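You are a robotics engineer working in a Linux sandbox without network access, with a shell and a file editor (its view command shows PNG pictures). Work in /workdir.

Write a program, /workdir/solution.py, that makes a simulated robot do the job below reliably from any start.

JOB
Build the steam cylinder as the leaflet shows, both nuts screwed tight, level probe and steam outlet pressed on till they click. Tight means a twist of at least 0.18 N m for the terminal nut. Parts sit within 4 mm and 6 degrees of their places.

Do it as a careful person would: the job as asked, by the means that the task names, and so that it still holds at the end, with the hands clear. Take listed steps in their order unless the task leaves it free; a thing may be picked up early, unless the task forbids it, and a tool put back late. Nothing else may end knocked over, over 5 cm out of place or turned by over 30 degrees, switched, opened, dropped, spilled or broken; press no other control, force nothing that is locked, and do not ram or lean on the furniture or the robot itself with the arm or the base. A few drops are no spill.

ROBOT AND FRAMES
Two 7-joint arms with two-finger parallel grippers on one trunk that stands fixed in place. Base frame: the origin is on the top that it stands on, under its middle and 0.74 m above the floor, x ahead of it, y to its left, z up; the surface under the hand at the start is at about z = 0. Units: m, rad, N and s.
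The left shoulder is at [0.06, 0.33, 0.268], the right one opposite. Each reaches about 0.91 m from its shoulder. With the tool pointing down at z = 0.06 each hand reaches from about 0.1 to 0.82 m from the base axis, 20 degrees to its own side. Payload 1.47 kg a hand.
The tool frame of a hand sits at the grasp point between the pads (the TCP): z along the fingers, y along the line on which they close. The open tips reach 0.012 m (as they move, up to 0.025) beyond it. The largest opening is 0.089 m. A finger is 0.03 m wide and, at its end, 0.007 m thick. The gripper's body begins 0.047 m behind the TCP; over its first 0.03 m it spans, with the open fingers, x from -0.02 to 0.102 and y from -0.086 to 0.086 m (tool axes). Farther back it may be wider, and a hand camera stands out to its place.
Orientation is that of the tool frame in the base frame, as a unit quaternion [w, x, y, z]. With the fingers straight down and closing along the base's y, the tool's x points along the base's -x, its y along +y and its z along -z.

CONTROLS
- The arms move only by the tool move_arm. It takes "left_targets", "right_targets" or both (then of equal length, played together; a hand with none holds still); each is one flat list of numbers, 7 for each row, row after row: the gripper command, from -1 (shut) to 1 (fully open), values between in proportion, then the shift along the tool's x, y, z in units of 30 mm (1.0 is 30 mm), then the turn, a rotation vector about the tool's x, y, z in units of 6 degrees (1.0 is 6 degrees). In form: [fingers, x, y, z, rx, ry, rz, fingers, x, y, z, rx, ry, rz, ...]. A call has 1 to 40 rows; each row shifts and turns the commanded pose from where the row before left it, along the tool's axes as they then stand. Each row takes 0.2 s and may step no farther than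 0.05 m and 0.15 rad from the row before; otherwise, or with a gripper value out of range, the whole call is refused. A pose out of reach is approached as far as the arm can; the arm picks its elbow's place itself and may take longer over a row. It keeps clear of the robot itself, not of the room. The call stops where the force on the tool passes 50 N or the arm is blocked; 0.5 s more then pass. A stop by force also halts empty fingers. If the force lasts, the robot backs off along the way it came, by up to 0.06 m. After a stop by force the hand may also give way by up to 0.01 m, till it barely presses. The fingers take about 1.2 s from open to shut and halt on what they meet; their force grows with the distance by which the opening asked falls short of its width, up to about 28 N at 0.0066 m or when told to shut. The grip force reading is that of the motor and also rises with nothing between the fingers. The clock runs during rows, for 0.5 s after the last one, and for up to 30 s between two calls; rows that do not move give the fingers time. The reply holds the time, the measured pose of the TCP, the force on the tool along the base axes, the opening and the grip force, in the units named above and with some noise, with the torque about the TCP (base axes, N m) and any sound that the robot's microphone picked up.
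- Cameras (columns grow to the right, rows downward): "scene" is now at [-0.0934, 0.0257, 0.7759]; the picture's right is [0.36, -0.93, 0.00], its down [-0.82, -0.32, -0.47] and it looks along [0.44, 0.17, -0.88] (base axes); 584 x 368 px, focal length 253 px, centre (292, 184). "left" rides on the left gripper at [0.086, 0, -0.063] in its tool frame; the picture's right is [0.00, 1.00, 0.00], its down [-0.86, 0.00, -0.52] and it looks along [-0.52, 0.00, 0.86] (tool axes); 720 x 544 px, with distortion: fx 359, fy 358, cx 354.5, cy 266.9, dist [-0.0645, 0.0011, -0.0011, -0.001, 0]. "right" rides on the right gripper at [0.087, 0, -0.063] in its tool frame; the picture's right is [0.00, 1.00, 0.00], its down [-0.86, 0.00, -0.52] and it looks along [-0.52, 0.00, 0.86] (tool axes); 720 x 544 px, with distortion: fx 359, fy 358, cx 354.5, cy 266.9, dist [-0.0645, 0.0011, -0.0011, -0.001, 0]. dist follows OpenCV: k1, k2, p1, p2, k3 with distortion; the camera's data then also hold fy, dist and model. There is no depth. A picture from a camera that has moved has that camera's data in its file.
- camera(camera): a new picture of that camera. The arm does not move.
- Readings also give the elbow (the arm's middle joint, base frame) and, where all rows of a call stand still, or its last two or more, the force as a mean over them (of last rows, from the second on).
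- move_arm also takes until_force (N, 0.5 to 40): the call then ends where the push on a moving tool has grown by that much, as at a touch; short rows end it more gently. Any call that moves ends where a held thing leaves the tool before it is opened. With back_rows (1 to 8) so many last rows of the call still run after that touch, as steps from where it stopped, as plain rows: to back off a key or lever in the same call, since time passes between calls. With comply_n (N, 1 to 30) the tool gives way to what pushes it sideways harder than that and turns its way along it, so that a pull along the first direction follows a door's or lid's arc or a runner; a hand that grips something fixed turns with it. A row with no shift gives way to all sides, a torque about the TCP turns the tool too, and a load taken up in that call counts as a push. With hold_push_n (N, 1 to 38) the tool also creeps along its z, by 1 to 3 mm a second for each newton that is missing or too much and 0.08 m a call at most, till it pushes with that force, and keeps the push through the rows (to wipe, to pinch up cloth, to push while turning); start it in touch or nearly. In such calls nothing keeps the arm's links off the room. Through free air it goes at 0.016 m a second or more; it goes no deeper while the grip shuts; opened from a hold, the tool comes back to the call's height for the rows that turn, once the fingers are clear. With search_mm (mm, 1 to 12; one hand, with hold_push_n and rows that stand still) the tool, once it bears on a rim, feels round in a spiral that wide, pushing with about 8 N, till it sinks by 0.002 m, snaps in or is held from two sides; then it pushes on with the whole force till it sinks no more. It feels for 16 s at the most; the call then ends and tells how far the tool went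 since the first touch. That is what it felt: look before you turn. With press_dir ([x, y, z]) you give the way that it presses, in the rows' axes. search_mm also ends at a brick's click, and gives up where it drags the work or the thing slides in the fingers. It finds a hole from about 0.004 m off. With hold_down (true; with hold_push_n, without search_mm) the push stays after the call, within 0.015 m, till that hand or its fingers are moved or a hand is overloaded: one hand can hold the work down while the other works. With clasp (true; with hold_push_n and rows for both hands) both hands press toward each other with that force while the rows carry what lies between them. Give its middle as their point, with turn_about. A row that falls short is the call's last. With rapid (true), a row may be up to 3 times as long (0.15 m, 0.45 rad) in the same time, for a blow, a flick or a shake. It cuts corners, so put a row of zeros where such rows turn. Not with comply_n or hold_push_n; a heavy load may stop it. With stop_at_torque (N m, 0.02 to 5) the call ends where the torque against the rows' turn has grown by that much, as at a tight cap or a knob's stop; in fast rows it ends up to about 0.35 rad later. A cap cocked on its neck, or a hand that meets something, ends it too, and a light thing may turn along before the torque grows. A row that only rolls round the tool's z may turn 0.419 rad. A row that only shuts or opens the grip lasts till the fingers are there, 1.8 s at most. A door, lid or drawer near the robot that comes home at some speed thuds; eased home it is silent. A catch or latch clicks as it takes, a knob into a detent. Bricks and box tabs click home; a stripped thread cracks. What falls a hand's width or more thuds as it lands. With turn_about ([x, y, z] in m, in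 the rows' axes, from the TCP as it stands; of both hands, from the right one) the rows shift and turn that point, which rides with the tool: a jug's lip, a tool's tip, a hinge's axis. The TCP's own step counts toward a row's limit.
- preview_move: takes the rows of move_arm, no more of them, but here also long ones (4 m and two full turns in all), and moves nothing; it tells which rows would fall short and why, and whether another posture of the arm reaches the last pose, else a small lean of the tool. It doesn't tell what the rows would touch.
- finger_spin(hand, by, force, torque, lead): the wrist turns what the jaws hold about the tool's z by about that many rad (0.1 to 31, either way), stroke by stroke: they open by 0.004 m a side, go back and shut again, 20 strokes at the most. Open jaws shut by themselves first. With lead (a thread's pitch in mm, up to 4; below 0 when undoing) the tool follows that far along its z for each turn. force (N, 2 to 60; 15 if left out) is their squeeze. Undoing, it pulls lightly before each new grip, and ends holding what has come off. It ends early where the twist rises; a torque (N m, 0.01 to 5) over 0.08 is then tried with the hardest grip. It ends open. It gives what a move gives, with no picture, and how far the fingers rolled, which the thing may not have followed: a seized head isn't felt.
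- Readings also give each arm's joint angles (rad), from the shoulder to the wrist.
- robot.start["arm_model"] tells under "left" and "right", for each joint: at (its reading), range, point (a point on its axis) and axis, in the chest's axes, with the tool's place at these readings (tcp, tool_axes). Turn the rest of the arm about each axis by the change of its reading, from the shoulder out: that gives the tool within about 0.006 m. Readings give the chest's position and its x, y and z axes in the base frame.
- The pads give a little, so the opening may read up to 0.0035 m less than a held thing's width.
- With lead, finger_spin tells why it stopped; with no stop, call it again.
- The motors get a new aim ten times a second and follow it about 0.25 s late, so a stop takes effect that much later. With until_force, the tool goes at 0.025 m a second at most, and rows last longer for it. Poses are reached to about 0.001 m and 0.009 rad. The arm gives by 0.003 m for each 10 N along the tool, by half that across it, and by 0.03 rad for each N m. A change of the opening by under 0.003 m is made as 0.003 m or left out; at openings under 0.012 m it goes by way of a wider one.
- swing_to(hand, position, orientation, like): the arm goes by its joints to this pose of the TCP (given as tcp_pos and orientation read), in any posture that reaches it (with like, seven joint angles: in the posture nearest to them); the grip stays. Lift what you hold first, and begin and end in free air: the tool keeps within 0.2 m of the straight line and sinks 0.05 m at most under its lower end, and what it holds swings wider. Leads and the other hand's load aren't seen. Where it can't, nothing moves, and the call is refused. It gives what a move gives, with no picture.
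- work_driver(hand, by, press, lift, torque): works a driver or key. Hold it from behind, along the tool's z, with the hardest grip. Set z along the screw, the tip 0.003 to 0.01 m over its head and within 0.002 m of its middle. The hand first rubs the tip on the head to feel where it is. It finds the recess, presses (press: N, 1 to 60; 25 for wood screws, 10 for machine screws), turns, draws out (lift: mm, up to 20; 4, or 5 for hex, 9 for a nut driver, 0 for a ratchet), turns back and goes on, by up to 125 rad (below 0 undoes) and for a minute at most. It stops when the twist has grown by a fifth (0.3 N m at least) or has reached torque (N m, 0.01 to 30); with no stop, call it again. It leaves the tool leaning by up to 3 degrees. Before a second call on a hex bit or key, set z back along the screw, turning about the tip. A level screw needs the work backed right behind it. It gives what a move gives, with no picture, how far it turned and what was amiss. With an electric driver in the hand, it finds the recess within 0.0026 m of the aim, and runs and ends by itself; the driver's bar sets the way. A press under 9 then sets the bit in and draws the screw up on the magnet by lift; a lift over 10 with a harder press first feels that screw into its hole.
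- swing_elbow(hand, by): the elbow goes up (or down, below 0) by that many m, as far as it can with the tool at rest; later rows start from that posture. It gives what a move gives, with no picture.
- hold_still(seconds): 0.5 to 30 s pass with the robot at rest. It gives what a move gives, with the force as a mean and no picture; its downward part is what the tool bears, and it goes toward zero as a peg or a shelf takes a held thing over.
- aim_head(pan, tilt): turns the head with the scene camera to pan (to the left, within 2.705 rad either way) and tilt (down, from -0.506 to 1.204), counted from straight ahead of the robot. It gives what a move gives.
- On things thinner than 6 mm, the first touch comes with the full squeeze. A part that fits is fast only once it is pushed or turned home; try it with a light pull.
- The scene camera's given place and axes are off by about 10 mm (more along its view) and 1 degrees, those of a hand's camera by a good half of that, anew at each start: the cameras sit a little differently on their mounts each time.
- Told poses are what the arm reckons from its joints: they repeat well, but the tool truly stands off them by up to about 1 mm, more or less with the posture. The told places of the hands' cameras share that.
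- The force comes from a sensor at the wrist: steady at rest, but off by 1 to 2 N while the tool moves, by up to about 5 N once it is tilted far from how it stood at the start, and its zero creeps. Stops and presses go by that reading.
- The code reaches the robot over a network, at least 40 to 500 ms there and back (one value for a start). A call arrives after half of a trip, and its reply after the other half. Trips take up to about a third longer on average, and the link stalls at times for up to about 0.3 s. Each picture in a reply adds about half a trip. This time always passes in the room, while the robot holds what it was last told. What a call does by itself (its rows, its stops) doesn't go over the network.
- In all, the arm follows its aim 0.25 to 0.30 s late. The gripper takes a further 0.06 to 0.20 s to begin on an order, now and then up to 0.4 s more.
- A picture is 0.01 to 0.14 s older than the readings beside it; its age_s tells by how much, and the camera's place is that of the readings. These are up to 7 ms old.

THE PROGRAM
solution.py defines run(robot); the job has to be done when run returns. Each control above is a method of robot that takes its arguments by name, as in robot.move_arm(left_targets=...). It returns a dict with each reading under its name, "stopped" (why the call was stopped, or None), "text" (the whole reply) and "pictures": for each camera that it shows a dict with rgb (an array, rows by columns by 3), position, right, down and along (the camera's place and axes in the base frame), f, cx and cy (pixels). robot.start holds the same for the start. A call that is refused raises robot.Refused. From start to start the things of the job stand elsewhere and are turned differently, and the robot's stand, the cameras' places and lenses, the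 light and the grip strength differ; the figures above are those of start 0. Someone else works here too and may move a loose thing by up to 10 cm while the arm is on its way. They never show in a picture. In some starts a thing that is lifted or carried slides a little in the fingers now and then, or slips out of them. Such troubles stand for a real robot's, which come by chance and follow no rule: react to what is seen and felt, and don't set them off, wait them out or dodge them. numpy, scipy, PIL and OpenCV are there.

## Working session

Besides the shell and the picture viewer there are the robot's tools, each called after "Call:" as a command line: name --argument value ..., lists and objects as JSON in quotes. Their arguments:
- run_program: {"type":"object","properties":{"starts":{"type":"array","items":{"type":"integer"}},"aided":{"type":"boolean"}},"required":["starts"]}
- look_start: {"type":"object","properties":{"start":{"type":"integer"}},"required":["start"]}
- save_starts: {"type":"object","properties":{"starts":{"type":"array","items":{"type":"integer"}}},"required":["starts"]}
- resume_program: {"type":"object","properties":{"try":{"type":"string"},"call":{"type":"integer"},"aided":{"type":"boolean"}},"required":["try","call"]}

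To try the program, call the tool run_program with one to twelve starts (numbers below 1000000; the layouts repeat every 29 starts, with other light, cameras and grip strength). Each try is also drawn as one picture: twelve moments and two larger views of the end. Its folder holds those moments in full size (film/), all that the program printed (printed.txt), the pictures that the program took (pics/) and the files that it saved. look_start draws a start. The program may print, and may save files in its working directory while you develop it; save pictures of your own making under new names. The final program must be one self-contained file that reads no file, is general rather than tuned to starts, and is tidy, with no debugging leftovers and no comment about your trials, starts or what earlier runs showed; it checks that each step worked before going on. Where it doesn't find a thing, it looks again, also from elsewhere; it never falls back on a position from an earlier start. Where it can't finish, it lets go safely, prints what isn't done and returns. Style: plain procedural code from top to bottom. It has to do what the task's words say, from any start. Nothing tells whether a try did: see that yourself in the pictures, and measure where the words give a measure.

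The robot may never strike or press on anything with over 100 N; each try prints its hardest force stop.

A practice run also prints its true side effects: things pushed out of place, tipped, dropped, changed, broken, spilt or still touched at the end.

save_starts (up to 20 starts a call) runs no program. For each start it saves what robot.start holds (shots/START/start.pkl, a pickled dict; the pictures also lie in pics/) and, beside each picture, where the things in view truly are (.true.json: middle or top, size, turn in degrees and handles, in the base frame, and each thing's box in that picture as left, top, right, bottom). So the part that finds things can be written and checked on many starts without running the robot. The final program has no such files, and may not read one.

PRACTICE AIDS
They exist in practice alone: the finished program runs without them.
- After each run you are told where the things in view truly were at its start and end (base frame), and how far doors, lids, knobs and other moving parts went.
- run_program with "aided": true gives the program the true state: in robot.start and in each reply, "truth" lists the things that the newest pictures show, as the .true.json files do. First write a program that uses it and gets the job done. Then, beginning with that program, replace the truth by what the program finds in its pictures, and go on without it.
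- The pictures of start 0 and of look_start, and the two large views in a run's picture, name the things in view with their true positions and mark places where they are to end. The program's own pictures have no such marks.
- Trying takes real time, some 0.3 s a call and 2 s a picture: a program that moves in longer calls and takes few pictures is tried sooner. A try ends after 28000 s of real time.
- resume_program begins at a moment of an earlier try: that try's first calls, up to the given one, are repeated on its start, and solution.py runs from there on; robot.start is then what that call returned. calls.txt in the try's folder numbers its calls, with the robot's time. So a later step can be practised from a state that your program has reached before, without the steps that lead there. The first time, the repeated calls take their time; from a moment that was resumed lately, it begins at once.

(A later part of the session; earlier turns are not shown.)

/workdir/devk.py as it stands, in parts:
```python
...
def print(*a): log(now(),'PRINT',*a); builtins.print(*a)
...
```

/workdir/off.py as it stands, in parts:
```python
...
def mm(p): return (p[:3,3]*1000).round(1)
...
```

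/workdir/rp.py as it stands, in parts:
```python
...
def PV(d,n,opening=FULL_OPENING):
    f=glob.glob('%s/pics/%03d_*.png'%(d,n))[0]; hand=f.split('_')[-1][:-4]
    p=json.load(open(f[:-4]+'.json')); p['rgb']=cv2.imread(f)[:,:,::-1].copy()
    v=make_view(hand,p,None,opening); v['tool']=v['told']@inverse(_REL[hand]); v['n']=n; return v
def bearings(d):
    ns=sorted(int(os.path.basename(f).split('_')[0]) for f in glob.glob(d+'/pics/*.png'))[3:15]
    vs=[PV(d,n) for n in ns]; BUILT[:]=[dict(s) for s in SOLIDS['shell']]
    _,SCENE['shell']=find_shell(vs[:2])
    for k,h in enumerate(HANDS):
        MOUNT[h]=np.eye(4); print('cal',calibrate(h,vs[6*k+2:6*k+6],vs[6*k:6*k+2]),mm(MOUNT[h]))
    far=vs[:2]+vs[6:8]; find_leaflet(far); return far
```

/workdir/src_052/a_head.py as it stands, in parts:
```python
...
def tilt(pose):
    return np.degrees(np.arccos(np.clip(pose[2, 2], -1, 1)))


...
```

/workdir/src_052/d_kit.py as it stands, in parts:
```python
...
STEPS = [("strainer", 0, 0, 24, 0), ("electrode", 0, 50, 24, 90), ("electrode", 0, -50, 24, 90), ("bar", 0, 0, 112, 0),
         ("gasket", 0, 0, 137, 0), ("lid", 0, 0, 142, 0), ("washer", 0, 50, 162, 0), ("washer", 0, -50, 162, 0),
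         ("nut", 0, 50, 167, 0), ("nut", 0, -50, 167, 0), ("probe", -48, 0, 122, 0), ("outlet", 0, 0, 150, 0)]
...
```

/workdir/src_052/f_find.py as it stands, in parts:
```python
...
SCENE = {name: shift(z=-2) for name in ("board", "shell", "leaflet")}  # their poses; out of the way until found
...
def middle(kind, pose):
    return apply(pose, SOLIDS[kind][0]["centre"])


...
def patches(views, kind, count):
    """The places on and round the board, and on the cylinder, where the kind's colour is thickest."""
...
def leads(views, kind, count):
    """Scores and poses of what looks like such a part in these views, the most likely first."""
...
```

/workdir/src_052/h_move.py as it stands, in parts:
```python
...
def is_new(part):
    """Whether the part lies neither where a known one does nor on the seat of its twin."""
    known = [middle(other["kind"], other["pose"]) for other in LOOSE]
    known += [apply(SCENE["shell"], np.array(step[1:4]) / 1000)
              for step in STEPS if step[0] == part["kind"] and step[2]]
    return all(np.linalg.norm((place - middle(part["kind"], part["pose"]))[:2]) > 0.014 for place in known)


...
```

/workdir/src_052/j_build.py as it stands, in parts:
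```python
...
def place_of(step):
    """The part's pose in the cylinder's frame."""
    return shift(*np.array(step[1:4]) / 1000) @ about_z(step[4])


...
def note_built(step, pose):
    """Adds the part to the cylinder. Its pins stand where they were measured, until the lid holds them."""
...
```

View /workdir/v1.png

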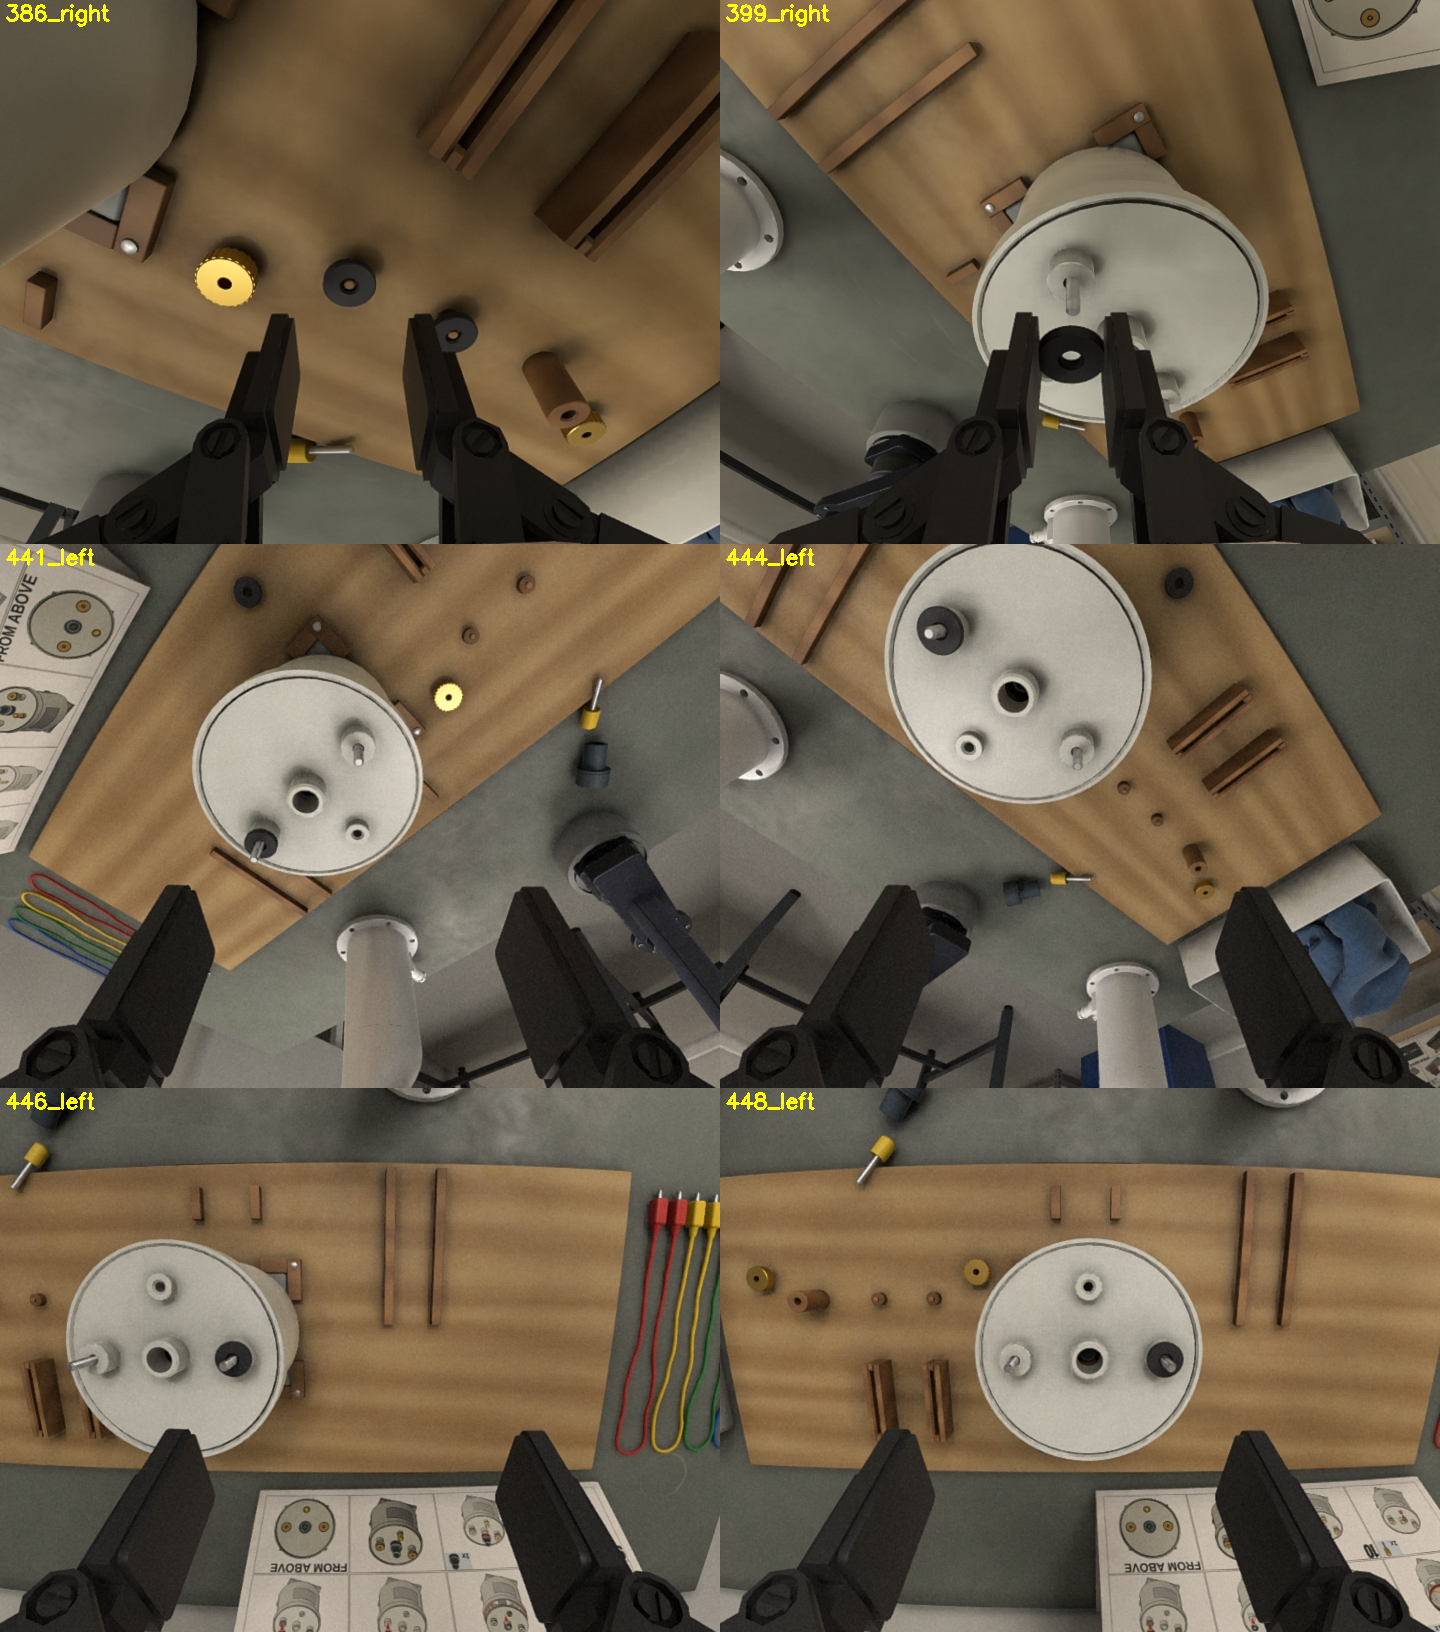

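View /workdir/v2.png

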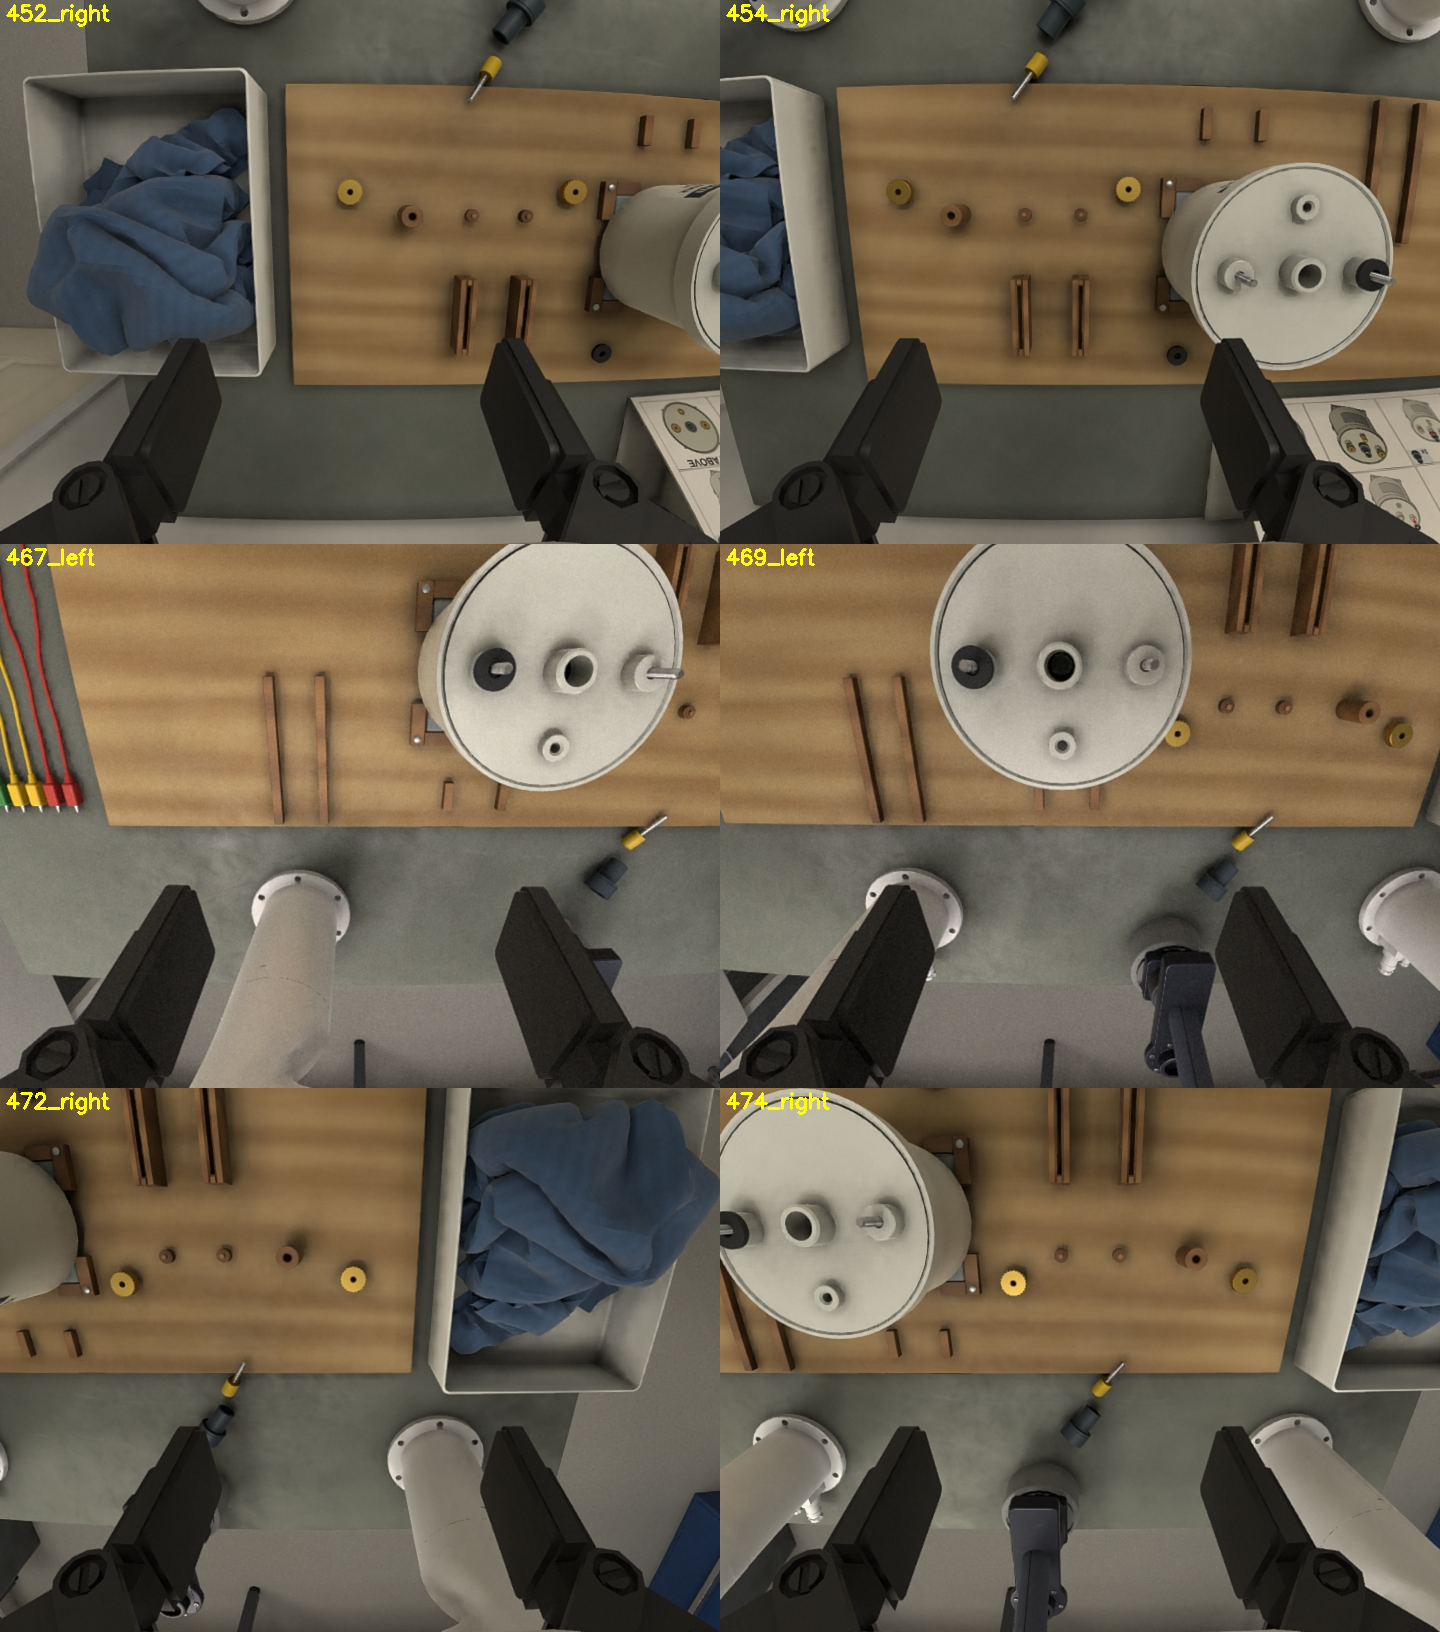

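```bash
cd /workdir; cat src/h_move.py; cat rp.py; cat t102.py
```

```text
# ---------------------------------------------------------------- getting about

PARKING = {"left": hand_pose((0.3, 0.55, 0.33), 180), "right": hand_pose((0.3, -0.52, 0.33), 180)}
HELD = {}  # the grasp by which a hand holds a part


def riding(hand):
    """Points of the hand and of what it holds, in the tool's frame."""
    return load_points(HELD[hand]) if hand in HELD else hand_shape(0.018)["points"]


def has_hold(hand, grasp):
    return abs(reading(hand, "gripper_width") - grasp["width"]) < 0.0035


def check_hold(hand):
    if hand in HELD and not has_hold(hand, HELD[hand]):
        raise Trouble("the %s has slipped" % HELD[hand]["kind"])


def creep(hand, goal, force=8, step=0.005):
    """Moves slowly and stops at a touch. True if the way was free."""
    stopped = move(hand, goal, step, until_force=force)["stopped"]
    check_hold(hand)
    return not stopped


def glide(hand, goal, force=8):
    """Moves slowly along a way that should be free."""
    if not creep(hand, goal, force):
        raise Trouble("the %s hand met something on its way" % hand)


def whole_room():
    """The obstacles for brisk moves. They include the room over the cylinder, where a part may just have been set."""
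    return obstacles() + [shape([tube(62, 133, 1000 * OVER_STUDS)], SCENE["shell"])]


def is_free(hand, pose, room, margin):
    """Whether the hand, with its load or at any opening, stays margin away from the room and twice that above it."""
    pose = shift(z=-2 * margin) @ pose
    if hand not in HELD:
        return is_clear(hand_shape(FULL_OPENING, 0), pose, room, margin)
    return (is_clear(hand_shape(HELD[hand]["width"]), pose, room, margin)
            and is_clear(part_shape(HELD[hand]["kind"]), pose @ HELD[hand]["grip"], room, margin))


def hover_over(hand, tool):
    """The lowest pose straight above this one from which the way up is free."""
    room, hover = whole_room(), raised(tool, riding(hand), TRAVEL_LEVEL)
    for height in np.arange(0, hover[2, 3] - tool[2, 3], 0.015)[::-1]:
        if not is_free(hand, shift(z=height) @ tool, room, 0.012):
            break
        hover = shift(z=height) @ tool
    return hover


def is_at(hand, goal):
    return is_near(AIM[hand], goal, 0.0005, 0.1)


def go_straight(hand, goal):
    """Moves briskly to goal if the straight way is free and in reach. True if the hand is there."""
    if not is_at(hand, goal):
        room, way = whole_room(), poses_between(AIM[hand], goal, 0.02)[1:-1]
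        if not (all(is_free(hand, pose, room, 0.006) for pose in way) and reachable(hand, goal)):
            return False
        move(hand, goal)
        check_hold(hand)
    return True


def keeps_posture(hand, goal):
    """Whether all joints turn smoothly on the straight way to goal."""
    joints = [reading(hand, "joint angles")] + [posture(hand, pose) for pose in poses_between(AIM[hand], goal, 0.03)]
    return all(angles is not None for angles in joints) and abs(np.diff(joints, axis=0)).max() < 0.5


def travel(hand, goal):
    """Swings to goal; where that is refused, by way of a pose halfway there. True if the hand is there."""
    half = shift(*(goal - AIM[hand])[:3, 3] / 2)
    stops = [raised(pose, riding(hand), TRAVEL_LEVEL) for pose in (inverse(half) @ goal, half @ AIM[hand])]
    arrived = swing(hand, goal) or any(swing(hand, stop) and swing(hand, goal) for stop in stops)
    check_hold(hand)
    return arrived


def rise(hand):
    """Rises slowly while things are near; a part that catches on its way up gets a second pull."""
    hover = hover_over(hand, AIM[hand])
    if not (is_at(hand, hover) or creep(hand, hover, 15)):
        glide(hand, hover, 15)


def lift_clear(hand):
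    """Rises until the hand and its load are above everything on the board."""
    rise(hand)
    if not any(go_straight(hand, top) for top in tops(hand, AIM[hand], riding(hand))):
        raise Trouble("the %s hand cannot rise" % hand)


def park(hand):
    if not is_at(hand, PARKING[hand]):
        lift_clear(hand)
        if not travel(hand, PARKING[hand]):
            raise Trouble("the %s hand cannot get out of the way" % hand)


def approach(hand, goal, opening):
    """Brings the hand to goal from above, with this opening. False if the arm cannot get there."""
    park(other_hand(hand))
    rise(hand)
    hover, near = hover_over(hand, goal), np.linalg.norm((AIM[hand] - goal)[:2, 3]) < 0.09
    if not (near and keeps_posture(hand, hover) and go_straight(hand, hover)):
        lift_clear(hand)
        if not any(travel(hand, top) and go_straight(hand, hover) for top in islice(tops(hand, goal, riding(hand)), 3)):
            return False
    if opening != OPENING[hand]:
        jaws(hand, opening)
    if not is_at(hand, goal):
        if not reachable(hand, goal):
            return False
        glide(hand, goal)
    return True


# ---------------------------------------------------------------- looking round

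CAMERA = (0.086, 0, -0.063)  # in the tool's frame
OVERVIEW_LINES = {"left": (0.26, 0.12), "right": (-0.22, -0.04)}
OVERVIEWS = ((0.36, 0, -20), (0.28, 180, -10), (0.4, 90, -10))  # x, yaw and lean of the hand, one for each round
SEARCH_ORDER = ("electrode", "strainer", "lid", "gasket", "bar", "outlet", "probe", "washer", "nut")


def views_from(hand, tools):
    return [look(hand) for tool in tools if approach(hand, tool, FULL_OPENING)]


def overview(hand, x, yaw, lean):
    return views_from(hand, [hand_pose((x, y, 0.31), yaw, lean) for y in OVERVIEW_LINES[hand]])


def views_round_shell(hand):
    place = SCENE["shell"][:3, 3]
    yaws = outward_heading(hand, place) + np.array([45, 135, 225, 315])
    return views_from(hand, [hand_pose((*place[:2], 0.28), yaw) for yaw in yaws])


def get_bearings():
    """Finds the shell, the board and the leaflet, and measures how both cameras sit. Gives the views of the board."""
    BUILT[:] = [dict(solid) for solid in SOLIDS["shell"]]
    for viewpoint in OVERVIEWS:
        views = []
        for hand in HANDS:
            far_views = overview(hand, *viewpoint)
            MOUNT[hand] = np.eye(4)
            if not views:
                _, SCENE["shell"] = find_shell(far_views)
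            round_views = views_round_shell(hand)
            if len(round_views) < 3 or calibrate(hand, round_views, far_views) < SURE:
                break
            views += far_views
        else:
            if find_leaflet(views):
                return views
    raise Trouble("the cylinder shell or its leaflet was not found")


def close_views(point, without=None):
    """Two views of the point from near by and from different sides, as far as the arms allow."""
    room, opened, crown, views = obstacles(without), hand_shape(FULL_OPENING), point + 0.006 * UP, []
    options = [(hand, hand_pose(point, yaw, lean) @ shift(z=-distance), distance)
               for hand, yaw, lean, distance in product(HANDS, range(0, 360, 45), (0, -20), (0.12, 0.2, 0.28))]
    for hand, tool, _ in sorted(options, key=lambda option: strain(*option[:2]) + 15 * option[2]):
        if views and (hand != views[0]["hand"] or tool[:3, 1] @ views[0]["tool"][:3, 1] > 0.2
                      or np.linalg.norm(apply(tool - views[0]["tool"], CAMERA)[:2]) < 0.08):
            continue
        hidden = any(hidden_by(solid, apply(inverse(pose), [crown]), apply(inverse(pose) @ tool, CAMERA))[0]
                     for solids, pose in bodies(without) + [(SURROUNDINGS, SCENE["board"])] for solid in solids)
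        if (not hidden and is_clear(opened, shift(z=-0.02) @ tool, room, 0.012)
                and in_reach(hand, tool, opened["points"], room)):
            views += views_from(hand, [tool])
            if len(views) == 2:
                break
    return views


def inspect(part):
    """Looks closely at a part and notes how it lies. False if it is not there."""
    point, points = middle(**part), apply(part["pose"], part_shape(part["kind"])["points"])
    views = close_views(point, part) or close_views(points[np.argmax(points[:, 2])], part)
    score, pose = identify(views, part["kind"], point, 0.014, part)
    if score > PLAUSIBLE:
        if part["kind"] in FLAT and tilt(pose) > 90:
            pose = turned_over(part["kind"], pose)
        gap = support_gap(part["kind"], pose)
        part["pose"] = shift(z=-gap) @ pose if abs(gap) < 0.003 and not hangs(part["kind"], pose) else pose
    return score > PLAUSIBLE


def is_new(part):
    """Whether the part lies neither where a known one does nor on the seat of its twin."""
    known = [middle(other["kind"], other["pose"]) for other in LOOSE]
    known += [apply(SCENE["shell"], np.array(step[1:4]) / 1000)
              for step in STEPS if step[0] == part["kind"] and step[2]]
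    return all(np.linalg.norm((place - middle(part["kind"], part["pose"]))[:2]) > 0.014 for place in known)


def note_parts(views, kind, count, urgent):
    """Notes up to count parts of this kind; it looks closely at those that are doubtful or urgent."""
    for score, pose in leads(views, kind, count):
        part = {"kind": kind, "pose": pose}
        if is_new(part) and ((score > SURE and not urgent) or inspect(part)) and is_new(part):
            LOOSE.append(part)
            count -= 1
            if not count:
                break


def take_stock(kinds, views=None):
    """Finds where these parts lie, looking again from elsewhere, and into the shell, for any that is missing."""
    LOOSE.clear()
    for attempt, viewpoint in enumerate(OVERVIEWS):
        if attempt or not views:
            views = [view for hand in HANDS for view in overview(hand, *viewpoint)]
        if attempt:
            views += views_round_shell(HANDS[attempt % 2])
        for kind in SEARCH_ORDER:
            if missing := kinds.count(kind) - sum(part["kind"] == kind for part in LOOSE):
                note_parts(views, kind, missing, kind == kinds[0])
        if len(LOOSE) == len(kinds):
            break


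def review_cylinder(views, others):
    """Measures anew where the cylinder stands."""
    _, SCENE["shell"] = refine(views, BUILT, SCENE["shell"], (1, 1, 0.5, 0.01, 0.01, 0.5), others, SCENE["shell"])


def review_pins(views, others):
    """Measures anew how the pins in the cylinder lean."""
    for pin in BUILT:
        if pin["name"] in PINS and not pin.get("held"):
            rest = [([solid for solid in BUILT if solid is not pin], SCENE["shell"])]
            score, pose = follow(views, [pin], SCENE["shell"], 0.006, (1, 1, 0.01, 0.01, 0.01, 0.01), others + rest)
            if score > PLAUSIBLE:
                pin["centre"] = apply(inverse(SCENE["shell"]) @ pose, pin["centre"])
# replay of perception on the pictures of a run without logs
exec(open('/workdir/off.py').read())
import json
_s=pickle.load(open('/workdir/shots/0/start.pkl','rb'))
class _R: start=_s
connect(_R)
_REL={h:inverse(tool_pose(h))@make_view(h,_s['pictures'][h],None,0)['told'] for h in HANDS}
def PV(d,n,opening=FULL_OPENING):
    f=glob.glob('%s/pics/%03d_*.png'%(d,n))[0]; hand=f.split('_')[-1][:-4]
    p=json.load(open(f[:-4]+'.json')); p['rgb']=cv2.imread(f)[:,:,::-1].copy()
    v=make_view(hand,p,None,opening); v['tool']=v['told']@inverse(_REL[hand]); v['n']=n; return v
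def bearings(d):
    ns=sorted(int(os.path.basename(f).split('_')[0]) for f in glob.glob(d+'/pics/*.png'))[3:15]
    vs=[PV(d,n) for n in ns]; BUILT[:]=[dict(s) for s in SOLIDS['shell']]
    _,SCENE['shell']=find_shell(vs[:2])
    for k,h in enumerate(HANDS):
        MOUNT[h]=np.eye(4); print('cal',calibrate(h,vs[6*k+2:6*k+6],vs[6*k:6*k+2]),mm(MOUNT[h]))
    far=vs[:2]+vs[6:8]; find_leaflet(far); return far
exec(open('/workdir/rp.py').read())
d='runs/049_start283'
far=bearings(d)
for s in STEPS[:3]: note_built(s,SCENE['shell']@place_of(s))
vs=[PV(d,n) for n in (227,230)]
review_cylinder(vs,[]); review_pins(vs,[])
print(mm(SCENE['shell']),[(s['name'],(s['centre']*1000).round(1)) for s in BUILT if s['name'] in PINS])
pickle.dump((MOUNT,WHITE,SCENE,BUILT,[],{}, {}),open(d+'/state03.pkl','wb'))
vs=[PV(d,n) for n in (300,303)]
t=time.time(); p=find_seated
ov=[PV(d,n) for n in (305,308,312,314)]
for s,p in leads(ov,'bar',1): print('lead %.2f'%s,(middle('bar',p)*1000).round(1),round(tilt(p)),round(heading(p[:3,1])),round(time.time()-t))
for ns in ((320,323),(328,335),(341,348)):
    vs=[PV(d,n) for n in ns]
    part=dict(kind='bar',pose=p)
    s,q=identify(vs,'bar',middle('bar',p),.014,part); print(ns,'%.2f'%s,q is not None and ((middle('bar',q)*1000).round(1),round(tilt(q)),round(heading(q[:3,1]))))
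```

```bash
cd /workdir; cat src/i_handle.py; cat src/d_kit.py
```

```text
# ---------------------------------------------------------------- handling a part

def come_down_on(part, grasp):
    """Brings the open fingers round the part, after a last look. False if the arm cannot get there."""
    hand, kind = grasp["hand"], part["kind"]
    near = grasp["tool"] @ shift(z=-0.045) if hangs(**part) else shift(z=0.045) @ grasp["tool"]
    if not approach(hand, near, grasp["opening"]) or not reachable(hand, grasp["tool"]):
        FAILED.append((hand, grasp["tool"]))
        return False
    spreads = (1.5, 1.5, 0.01, 0.01, 0.01, 0.01)
    score, pose = follow([look(hand)], SOLIDS[kind], part["pose"], 0.005, spreads, bodies(part))
    if score < 0.6 * PLAUSIBLE:
        raise Trouble("the %s is no longer where it was" % kind)
    grasp["tool"] = pose @ inverse(part["pose"]) @ grasp["tool"]
    creep(hand, shift(z=-0.0007) @ grasp["tool"], 4, 0.004)
    if AIM[hand][2, 3] > grasp["tool"][2, 3] + 0.003:
        FAILED.append((hand, grasp["tool"]))
        raise Trouble("the fingers met something on their way to the %s" % kind)
    return True


def pick(part, grasp):
    """Takes the part. False if the arm cannot get there."""
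    hand = grasp["hand"]
    if not come_down_on(part, grasp):
        return False
    jaws(hand, 0)
    if not has_hold(hand, grasp):
        jaws(hand, grasp["opening"])
        FAILED.append((hand, grasp["tool"]))
        raise Trouble("the fingers missed the %s" % part["kind"])
    across, _, along = apply(inverse(tool_pose(hand)), grasp["tool"][:3, 3])
    HELD[hand] = dict(grasp, planned=grasp["grip"], grip=shift(across, 0, along) @ grasp["grip"])
    LOOSE[:] = [other for other in LOOSE if other is not part]
    if is_hooked(part):  # up off the stud, then out from under the rim
        creep(hand, shift(z=0.025) @ AIM[hand])
        creep(hand, shift(*0.025 * unit((part["pose"] - SCENE["shell"])[:2, 3])) @ AIM[hand])
    return True


def pick_by_plan(part, options):
    """Takes the part by the first of these plans that works out. Gives the hand and the goal."""
    return next(((grasp["hand"], goal) for grasp, goal in islice(options, 15) if pick(part, grasp)), (None, None))


def measure_twist(view, grip):
    """By how many degrees an electrode has turned about its stud in the fingers."""
    asides = nudge(np.outer(np.linspace(-0.0015, 0.0015, 11), np.r_[view["tool"][:3, 1], 0, 0, 0]))

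    def match(angle):
        pose = view["tool"] @ grip @ about_z(angle)
        points, normals = outline(view, [PLATE_TOP], pose, [(SOLIDS["electrode"][:2], pose)])
        matches = agreement(view, "sharp", project(view, points, asides @ pose), normals)
        return matches.sum(axis=1).max() / (len(points) + 5)

    return max(range(-25, 26), key=lambda angle: match(angle) - 0.01 * abs(angle))


def measure_grip(view, grasp):
    """How the part sits in the fingers; it may have slid down. An electrode, seen edge on, shows only its twist."""
    if grasp["kind"] == "electrode":
        upright = tilt(view["tool"] @ grasp["grip"]) < 45
        return grasp["grip"] @ about_z(measure_twist(view, grasp["grip"]) if upright else 0)
    solids, others = SOLIDS[grasp["kind"]], bodies()
    pad = view["tool"] @ grasp["pad"]
    level_pad = pad @ about_y(lean_of(pad))
    fits = []
    for slide in np.arange(0, 0.016, 0.003):
        guess = shift(z=-slide) @ view["tool"] @ grasp["planned"]
        _, pose = scan([view], solids, guess, 0.0015, others, level_pad[:3, 1:3].T)
        score, pose = refine([view], solids, pose, (0.002, 0.4, 1, 0.3, 0.002, 1.5), others, level_pad)
        fits.append((score - 4 * slide, pose))
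    score, pose = best(fits)
    return inverse(view["tool"]) @ pose if score > PLAUSIBLE else grasp["planned"]


def present(hand, goal, height):
    """Brings the held part this high above the goal. Gives the view from there and the tool's pose at the goal."""
    grasp = HELD[hand]
    for tool in islice(placements(dict(grasp, grip=grasp["planned"]), goal, obstacles()), 8):
        if approach(hand, shift(z=height) @ tool, 0) and reachable(hand, tool):
            view = look(hand)
            grasp["grip"] = measure_grip(view, grasp)
            return view, tool @ grasp["planned"] @ inverse(grasp["grip"])
        FAILED.append((hand, tool))
    raise Trouble("the %s cannot be brought to its place in this grip" % grasp["kind"])


def release(hand):
    jaws(hand, HELD.pop(hand)["width"] + 0.007)
    if abs(AIM[hand][2, 1]) > 0.5:  # one finger lies under the part
        glide(hand, AIM[hand] @ shift(z=-0.02))
    rise(hand)


def lay_down(hand, spot):
    """Lays the held part on the board. Gives it as a loose part."""
    _, tool = present(hand, spot, 0.03)
    glide(hand, shift(z=0.015) @ tool)
    fingers_free = raised(shift(z=-0.002) @ tool, hand_shape(HELD[hand]["width"])["points"], BOARD_TOP + GROUND_GAP)
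    creep(hand, fingers_free, 3, 0.002)
    part = {"kind": HELD[hand]["kind"], "pose": spot["pose"]}
    LOOSE.insert(0, part)
    release(hand)
    return part


def make_room(part, seat):
    """Lays aside a part that is in the way of gripping this one. True if the way is then free."""
    for other in sorted(LOOSE, key=lambda other: np.linalg.norm(middle(**other) - middle(**part)))[1:3]:
        if any(plans(part, seat, obstacles(part, other))) and inspect(other):
            kind, room = other["kind"], obstacles(other)
            spots = [spot for part_tilt in STAGES.get(kind, (0,)) for spot in free_spots(kind, part_tilt, room)
                     if np.linalg.norm(middle(kind, spot["pose"]) - middle(**part)) > 0.14]
            hand, spot = pick_by_plan(other, transfers(kind, other["pose"], spots, room, (ROOMY, TIGHT)))
            if hand:
                lay_down(hand, spot)
                break
    return any(plans(part, seat, obstacles(part)))


def draw_out(part):
    """Draws a part that cannot be gripped into the open, with a light press on its top. True if it did."""
    kind = part["kind"]
    if kind in ("gasket", "lid", "electrode") or (kind == "strainer" and tilt(part["pose"]) < 45):
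        return False
    for hand, start, end, pose in islice(drags(kind, part["pose"], obstacles(part)), 4):
        if approach(hand, shift(z=0.02) @ start, 0) and reachable(hand, start) and reachable(hand, end):
            if not creep(hand, shift(z=-0.008) @ start, 2, 0.002):
                down = (AIM[hand][:3, :3].T @ -UP).tolist()
                move(hand, shift(*(end - start)[:3, 3]) @ AIM[hand], 0.004, hold_push_n=3, press_dir=down)
                part["pose"] = pose
            move(hand, shift(z=0.02) @ AIM[hand], 0.005)
            return True
    return False


def let_go():
    """Puts back whatever is still between the fingers, and lifts the hands clear."""
    for hand, grasp in list(HELD.items()):
        with suppress(Trouble):
            grasp["width"], tool = jaws(hand, 0), grasp["tool"] @ grasp["planned"] @ inverse(grasp["grip"])
            if grasp["width"] > 0.002 and approach(hand, shift(z=0.06) @ tool, 0):
                creep(hand, shift(z=-0.002) @ tool, 4, 0.003)
        release(hand)
    for hand in HANDS:
        lift_clear(hand)

# ---------------------------------------------------------------- the kit

BOARD_TOP, PLATES_TOP, LID_TOP = 0.012, 0.111, 0.148
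ON_CYLINDER = 0.125  # a part with its middle above this lies on the cylinder

# Where the board's holders bear parts; these places are searched first.
HOLDERS = {"electrode": ((0.075, -0.162, 0.11), (0.075, -0.227, 0.11)),
           "washer": ((-0.035, -0.16, 0.024), (-0.035, -0.22, 0.024))}

# Solids in mm. The board and the shell count z from the table, each part from its own bottom.
SOLIDS = {
    "board": [box(-170, 170, -420, 420, 0, 12), tube(11, 12, 48, x=-35, y=-290)]
    + [box(33, 117, y - 9.5, y + 9.5, 12, 50) for y in (-162, -227)]
    + [box(-164, -6, y - 5, y + 5, 12, 22) for y in (165, 215)]
    + [box(-146, -114, y - 4, y + 4, 12, 22) for y in (-30, 30)]
    + [tube(7, 12, 21, x=-35, y=y) for y in (-160, -220)]
    + [box(-80, 80, -80, 80, 12, 20, edges=False)],
    "shell": [tube(80.7, 133, 149, hole=76.1, name="rim"), tube(76.4, 131, 137.4, hole=68),
              tube(18.9, 24, 43.2, hole=15.7, name="socket"),
              box(-34.5, 34.5, 44.1, 56, 24, 53.5, name="slot"), box(-34.5, 34.5, -56, -44.1, 24, 53.5, name="slot"),
              tube(74, 12, 132, hole=67.5, edges=False), tube(68, 12, 24, edges=False)],
    "leaflet": [box(0, 1, -210, 210, 0, 297), box(1, 170, -210, 210, 0, 297, edges=False)],
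    "strainer": [tube(15.1, 2.5, 85.5), tube(6.4, 85.5, 107, name="peg"), tube(13, 0, 2.5, edges=False)],
    "electrode": [tube(6.65, 78.5, 117.2, name="collar"), tube(2.85, 117.2, 159.4, name="stud"),
                  box(-1.1, 1.1, -30, 30, 0, 86.4)],
    "bar": [box(-13, 13, -63, 63, 0, 10)] + [tube(9.4, z, z + 0.1, y=y) for y in (-50, 0, 50) for z in (0, 9.9)],
    "gasket": [tube(75.5, 0, 4.9, hole=68.8)],
    "lid": [tube(75.6, 0, 5.6), tube(12, 5.6, 24, hole=8.8, name="boss"),
            tube(8.9, 5.6, 13.7, hole=4.8, x=-48, name="boss")]
    + [tube(10.8, 5.6, 19.6, hole=3.4, y=y) for y in (-50, 50)],
    "washer": [tube(12, 0, 4.7, hole=3.7)],
    "nut": [tube(12.8, 4, 14, hole=3.1), tube(7.4, 0, 4, hole=3.9)],
    "probe": [tube(8, 34.5, 55.8), tube(2.4, 0.3, 34.5)],
    "outlet": [tube(16.9, 15, 18.5, hole=8.5), tube(16.7, 0, 15, hole=13.2), tube(11.4, 18.5, 45.8, hole=8.5)],
}

PLATE_TOP = box(-1.1, 1.1, -30, 30, 86.3, 86.4)  # the upper edge of an electrode's plate
NUT_COLLAR = tube(7.4, 0, 4)                     # it belongs under the nut

SYMMETRY = {"bar": 180, "electrode": 180, "lid": 360}  # the other parts are round
FLAT = ("bar", "gasket")                               # their two faces are alike

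# Colours against the shell's white, as ranges of log(red / green), log(blue / green) and log(green).
COLOURS = {
    "strainer": [((-2.0, -0.22), (-2.0, -0.15), (-3.0, 0.3))],
    "plate": [((-0.1, 0.1), (-0.08, 0.2), (-2.8, 0.0))],
    "bar": [((0.35, 0.75), (-2.0, -0.33), (-1.3, 0.1))],
    "gasket": [((0.55, 2.0), (-0.45, 0.1), (-2.2, -0.3))],
    "lid": [((-0.07, 0.07), (-0.07, 0.07), (-0.36, 0.6))],
    "washer": [((-0.1, 0.12), (-0.08, 0.2), (-2.8, -0.55))],
    "nut": [((0.05, 0.42), (-1.5, -0.5), (-2.0, 0.6)), ((-0.1, 0.42), (-1.5, -0.15), (0.1, 1.0))],
    "probe": [((0.05, 0.42), (-5.0, -0.75), (-1.6, 0.5))],
    "outlet": [((-0.4, -0.04), (0.03, 0.4), (-3.0, -0.4))],
}

# Inner and outer radius of the patch of colour that a part makes from above.
PATCHES = {"strainer": (0, 0.018), "plate": (0, 0.035), "bar": (0, 0.05), "gasket": (0.066, 0.078), "lid": (0, 0.072),
           "washer": (0, 0.012), "nut": (0, 0.012), "probe": (0, 0.01), "outlet": (0, 0.018)}
SPANS = {"strainer": 0.03, "electrode": 0.065, "bar": 0.02}  # how far the part's middle can be from the patch's

# How a part can lie, as tilt and the step in which to try headings; then the tilts it takes across an edge.
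RESTS = {
    "strainer": (((0, 360), (90, 6)), ()),
    "electrode": (((86, 5),), ()),
    "bar": (((0, 5), (90, 5)), ()),
    "gasket": (((0, 360),), ()),
    "lid": (((0, 6),), ()),
    "washer": (((0, 360), (90, 15)), ()),
    "nut": (((0, 360), (180, 360), (90, 20)), ((62, 20), (118, 20), (25, 30), (155, 30))),
    "probe": (((90, 10),), ((77, 10), (103, 10))),
    "outlet": (((101, 12), (0, 360), (180, 360)), ((77, 12), (125, 12))),
}


# The leaflet's order: each part with the place of its bottom in the cylinder's frame, in mm, and its turn.
STEPS = [("strainer", 0, 0, 24, 0), ("electrode", 0, 50, 24, 90), ("electrode", 0, -50, 24, 90), ("bar", 0, 0, 112, 0),
         ("gasket", 0, 0, 137, 0), ("lid", 0, 0, 142, 0), ("washer", 0, 50, 162, 0), ("washer", 0, -50, 162, 0),
         ("nut", 0, 50, 167, 0), ("nut", 0, -50, 167, 0), ("probe", -48, 0, 122, 0), ("outlet", 0, 0, 150, 0)]

# How high above its place a part is let go.
LET_GO = {"gasket": 0.0115, "nut": 0.006, "probe": 0.023, "outlet": 0.001}

# How high above its first guide a part is held for a last look, where it can slide far in the fingers.
HOVER = {"electrode": 0.036}

# What a part has to find on its way down, from the top.
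GUIDES = {"strainer": ("socket",), "electrode": ("slot",), "bar": ("stud", "collar", "peg"), "gasket": ("rim",),
          "lid": ("stud", "rim"), "washer": ("stud",), "nut": ("stud",), "probe": ("boss",), "outlet": ("boss",)}

PINS = ("stud", "collar", "peg")  # these may lean

NUT_WIDTH, PITCH, TIGHT_TORQUE = 0.0256, 0.001, 0.25
```

```bash
cd /workdir; cat > t110.py <<'E'
exec(open('/workdir/rp.py').read())
d='runs/052_start306'
far=bearings(d)
for s in STEPS[:7]: note_built(s,SCENE['shell']@place_of(s))
print(mm(SCENE['shell']),mm(SCENE['board']),mm(SCENE['leaflet']))
for ns in ((446,448,452,454),(467,469,472,474,478,482,485,488),(493,495,498,500,506,509,512,518)):
    ov=[PV(d,n) for n in ns]
    print(ns)
    for p in patches(ov,'washer',12): print('  patch',(p*1000).round())
    for s,p in leads(ov,'washer',1): print('lead %.2f'%s,(middle('washer',p)*1000).round(1),round(tilt(p)),is_new(dict(kind='washer',pose=p)))
E
python3 t110.py
python3 - <<'E'
import cv2, numpy as np
d='/workdir/runs/052_start306/pics/'
def sheet(names,out):
    ims=[]
    for n in names:
        im=cv2.imread(d+n+'.png'); cv2.putText(im,n,(5,20),0,0.7,(0,255,255),2); ims.append(cv2.resize(im,None,fx=.6,fy=.6,interpolation=cv2.INTER_AREA))
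    while len(ims)%3: ims.append(ims[0]*0)
    cv2.imwrite(out,np.vstack([np.hstack(ims[i:i+3]) for i in range(0,len(ims),3)]))
sheet(['460_left','463_left','478_right','482_right','485_right','488_right','493_left','495_left','498_right','500_right','506_left','509_left','512_left','518_left','523_left'],'/workdir/v1.png')
E
```

```text
cal 0.6494373074645429 [0.2 1.8 2. ]
cal 0.6643687852331296 [ 0.5  1.8 -8. ]
[356.4 129.9   0. ] [356.  130.8   0. ] [549.6 355.4   5.3]
(446, 448, 452, 454)
  patch [359. 178. 155.]
  patch [531. 261.  24.]
  patch [531. 168.  24.]
  patch [531. 231.  24.]
  patch [531. 206.  24.]
  patch [ 268. -297.   24.]
  patch [ 293. -297.   24.]
  patch [ 218. -297.   24.]
  patch [ 338. -297.   24.]
  patch [529. 406.  24.]
  patch [531. 143.  24.]
  patch [529. 381.  24.]
lead 0.21 [357.8 178.7 151.3] 0 False
(467, 469, 472, 474, 478, 482, 485, 488)
  patch [356. 178. 155.]
  patch [531. 218.  24.]
  patch [574. 323.  24.]
  patch [531. 393.  24.]
  patch [531. 243.  24.]
  patch [484.  86.  24.]
  patch [476. 573.  24.]
  patch [531. 173.  24.]
  patch [531. 268.  24.]
  patch [181. -37.  24.]
  patch [531. 303.  24.]
  patch [ 273. -294.   24.]
lead 0.18 [358.6 179.  149.8] 0 False
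(493, 495, 498, 500, 506, 509, 512, 518)
  patch [356. 181. 155.]
  patch [534. 166.  24.]
  patch [531. 371.  24.]
  patch [571. 323.  24.]
  patch [534. 226.  24.]
  patch [534. 196.  24.]
  patch [  88. -257.   24.]
  patch [531. 273.  24.]
  patch [531. 396.  24.]
  patch [261. 548.  24.]
  patch [211. 548.  24.]
  patch [534. 311.  24.]
lead 0.24 [354.1 178.4 150.1] 0 False
```

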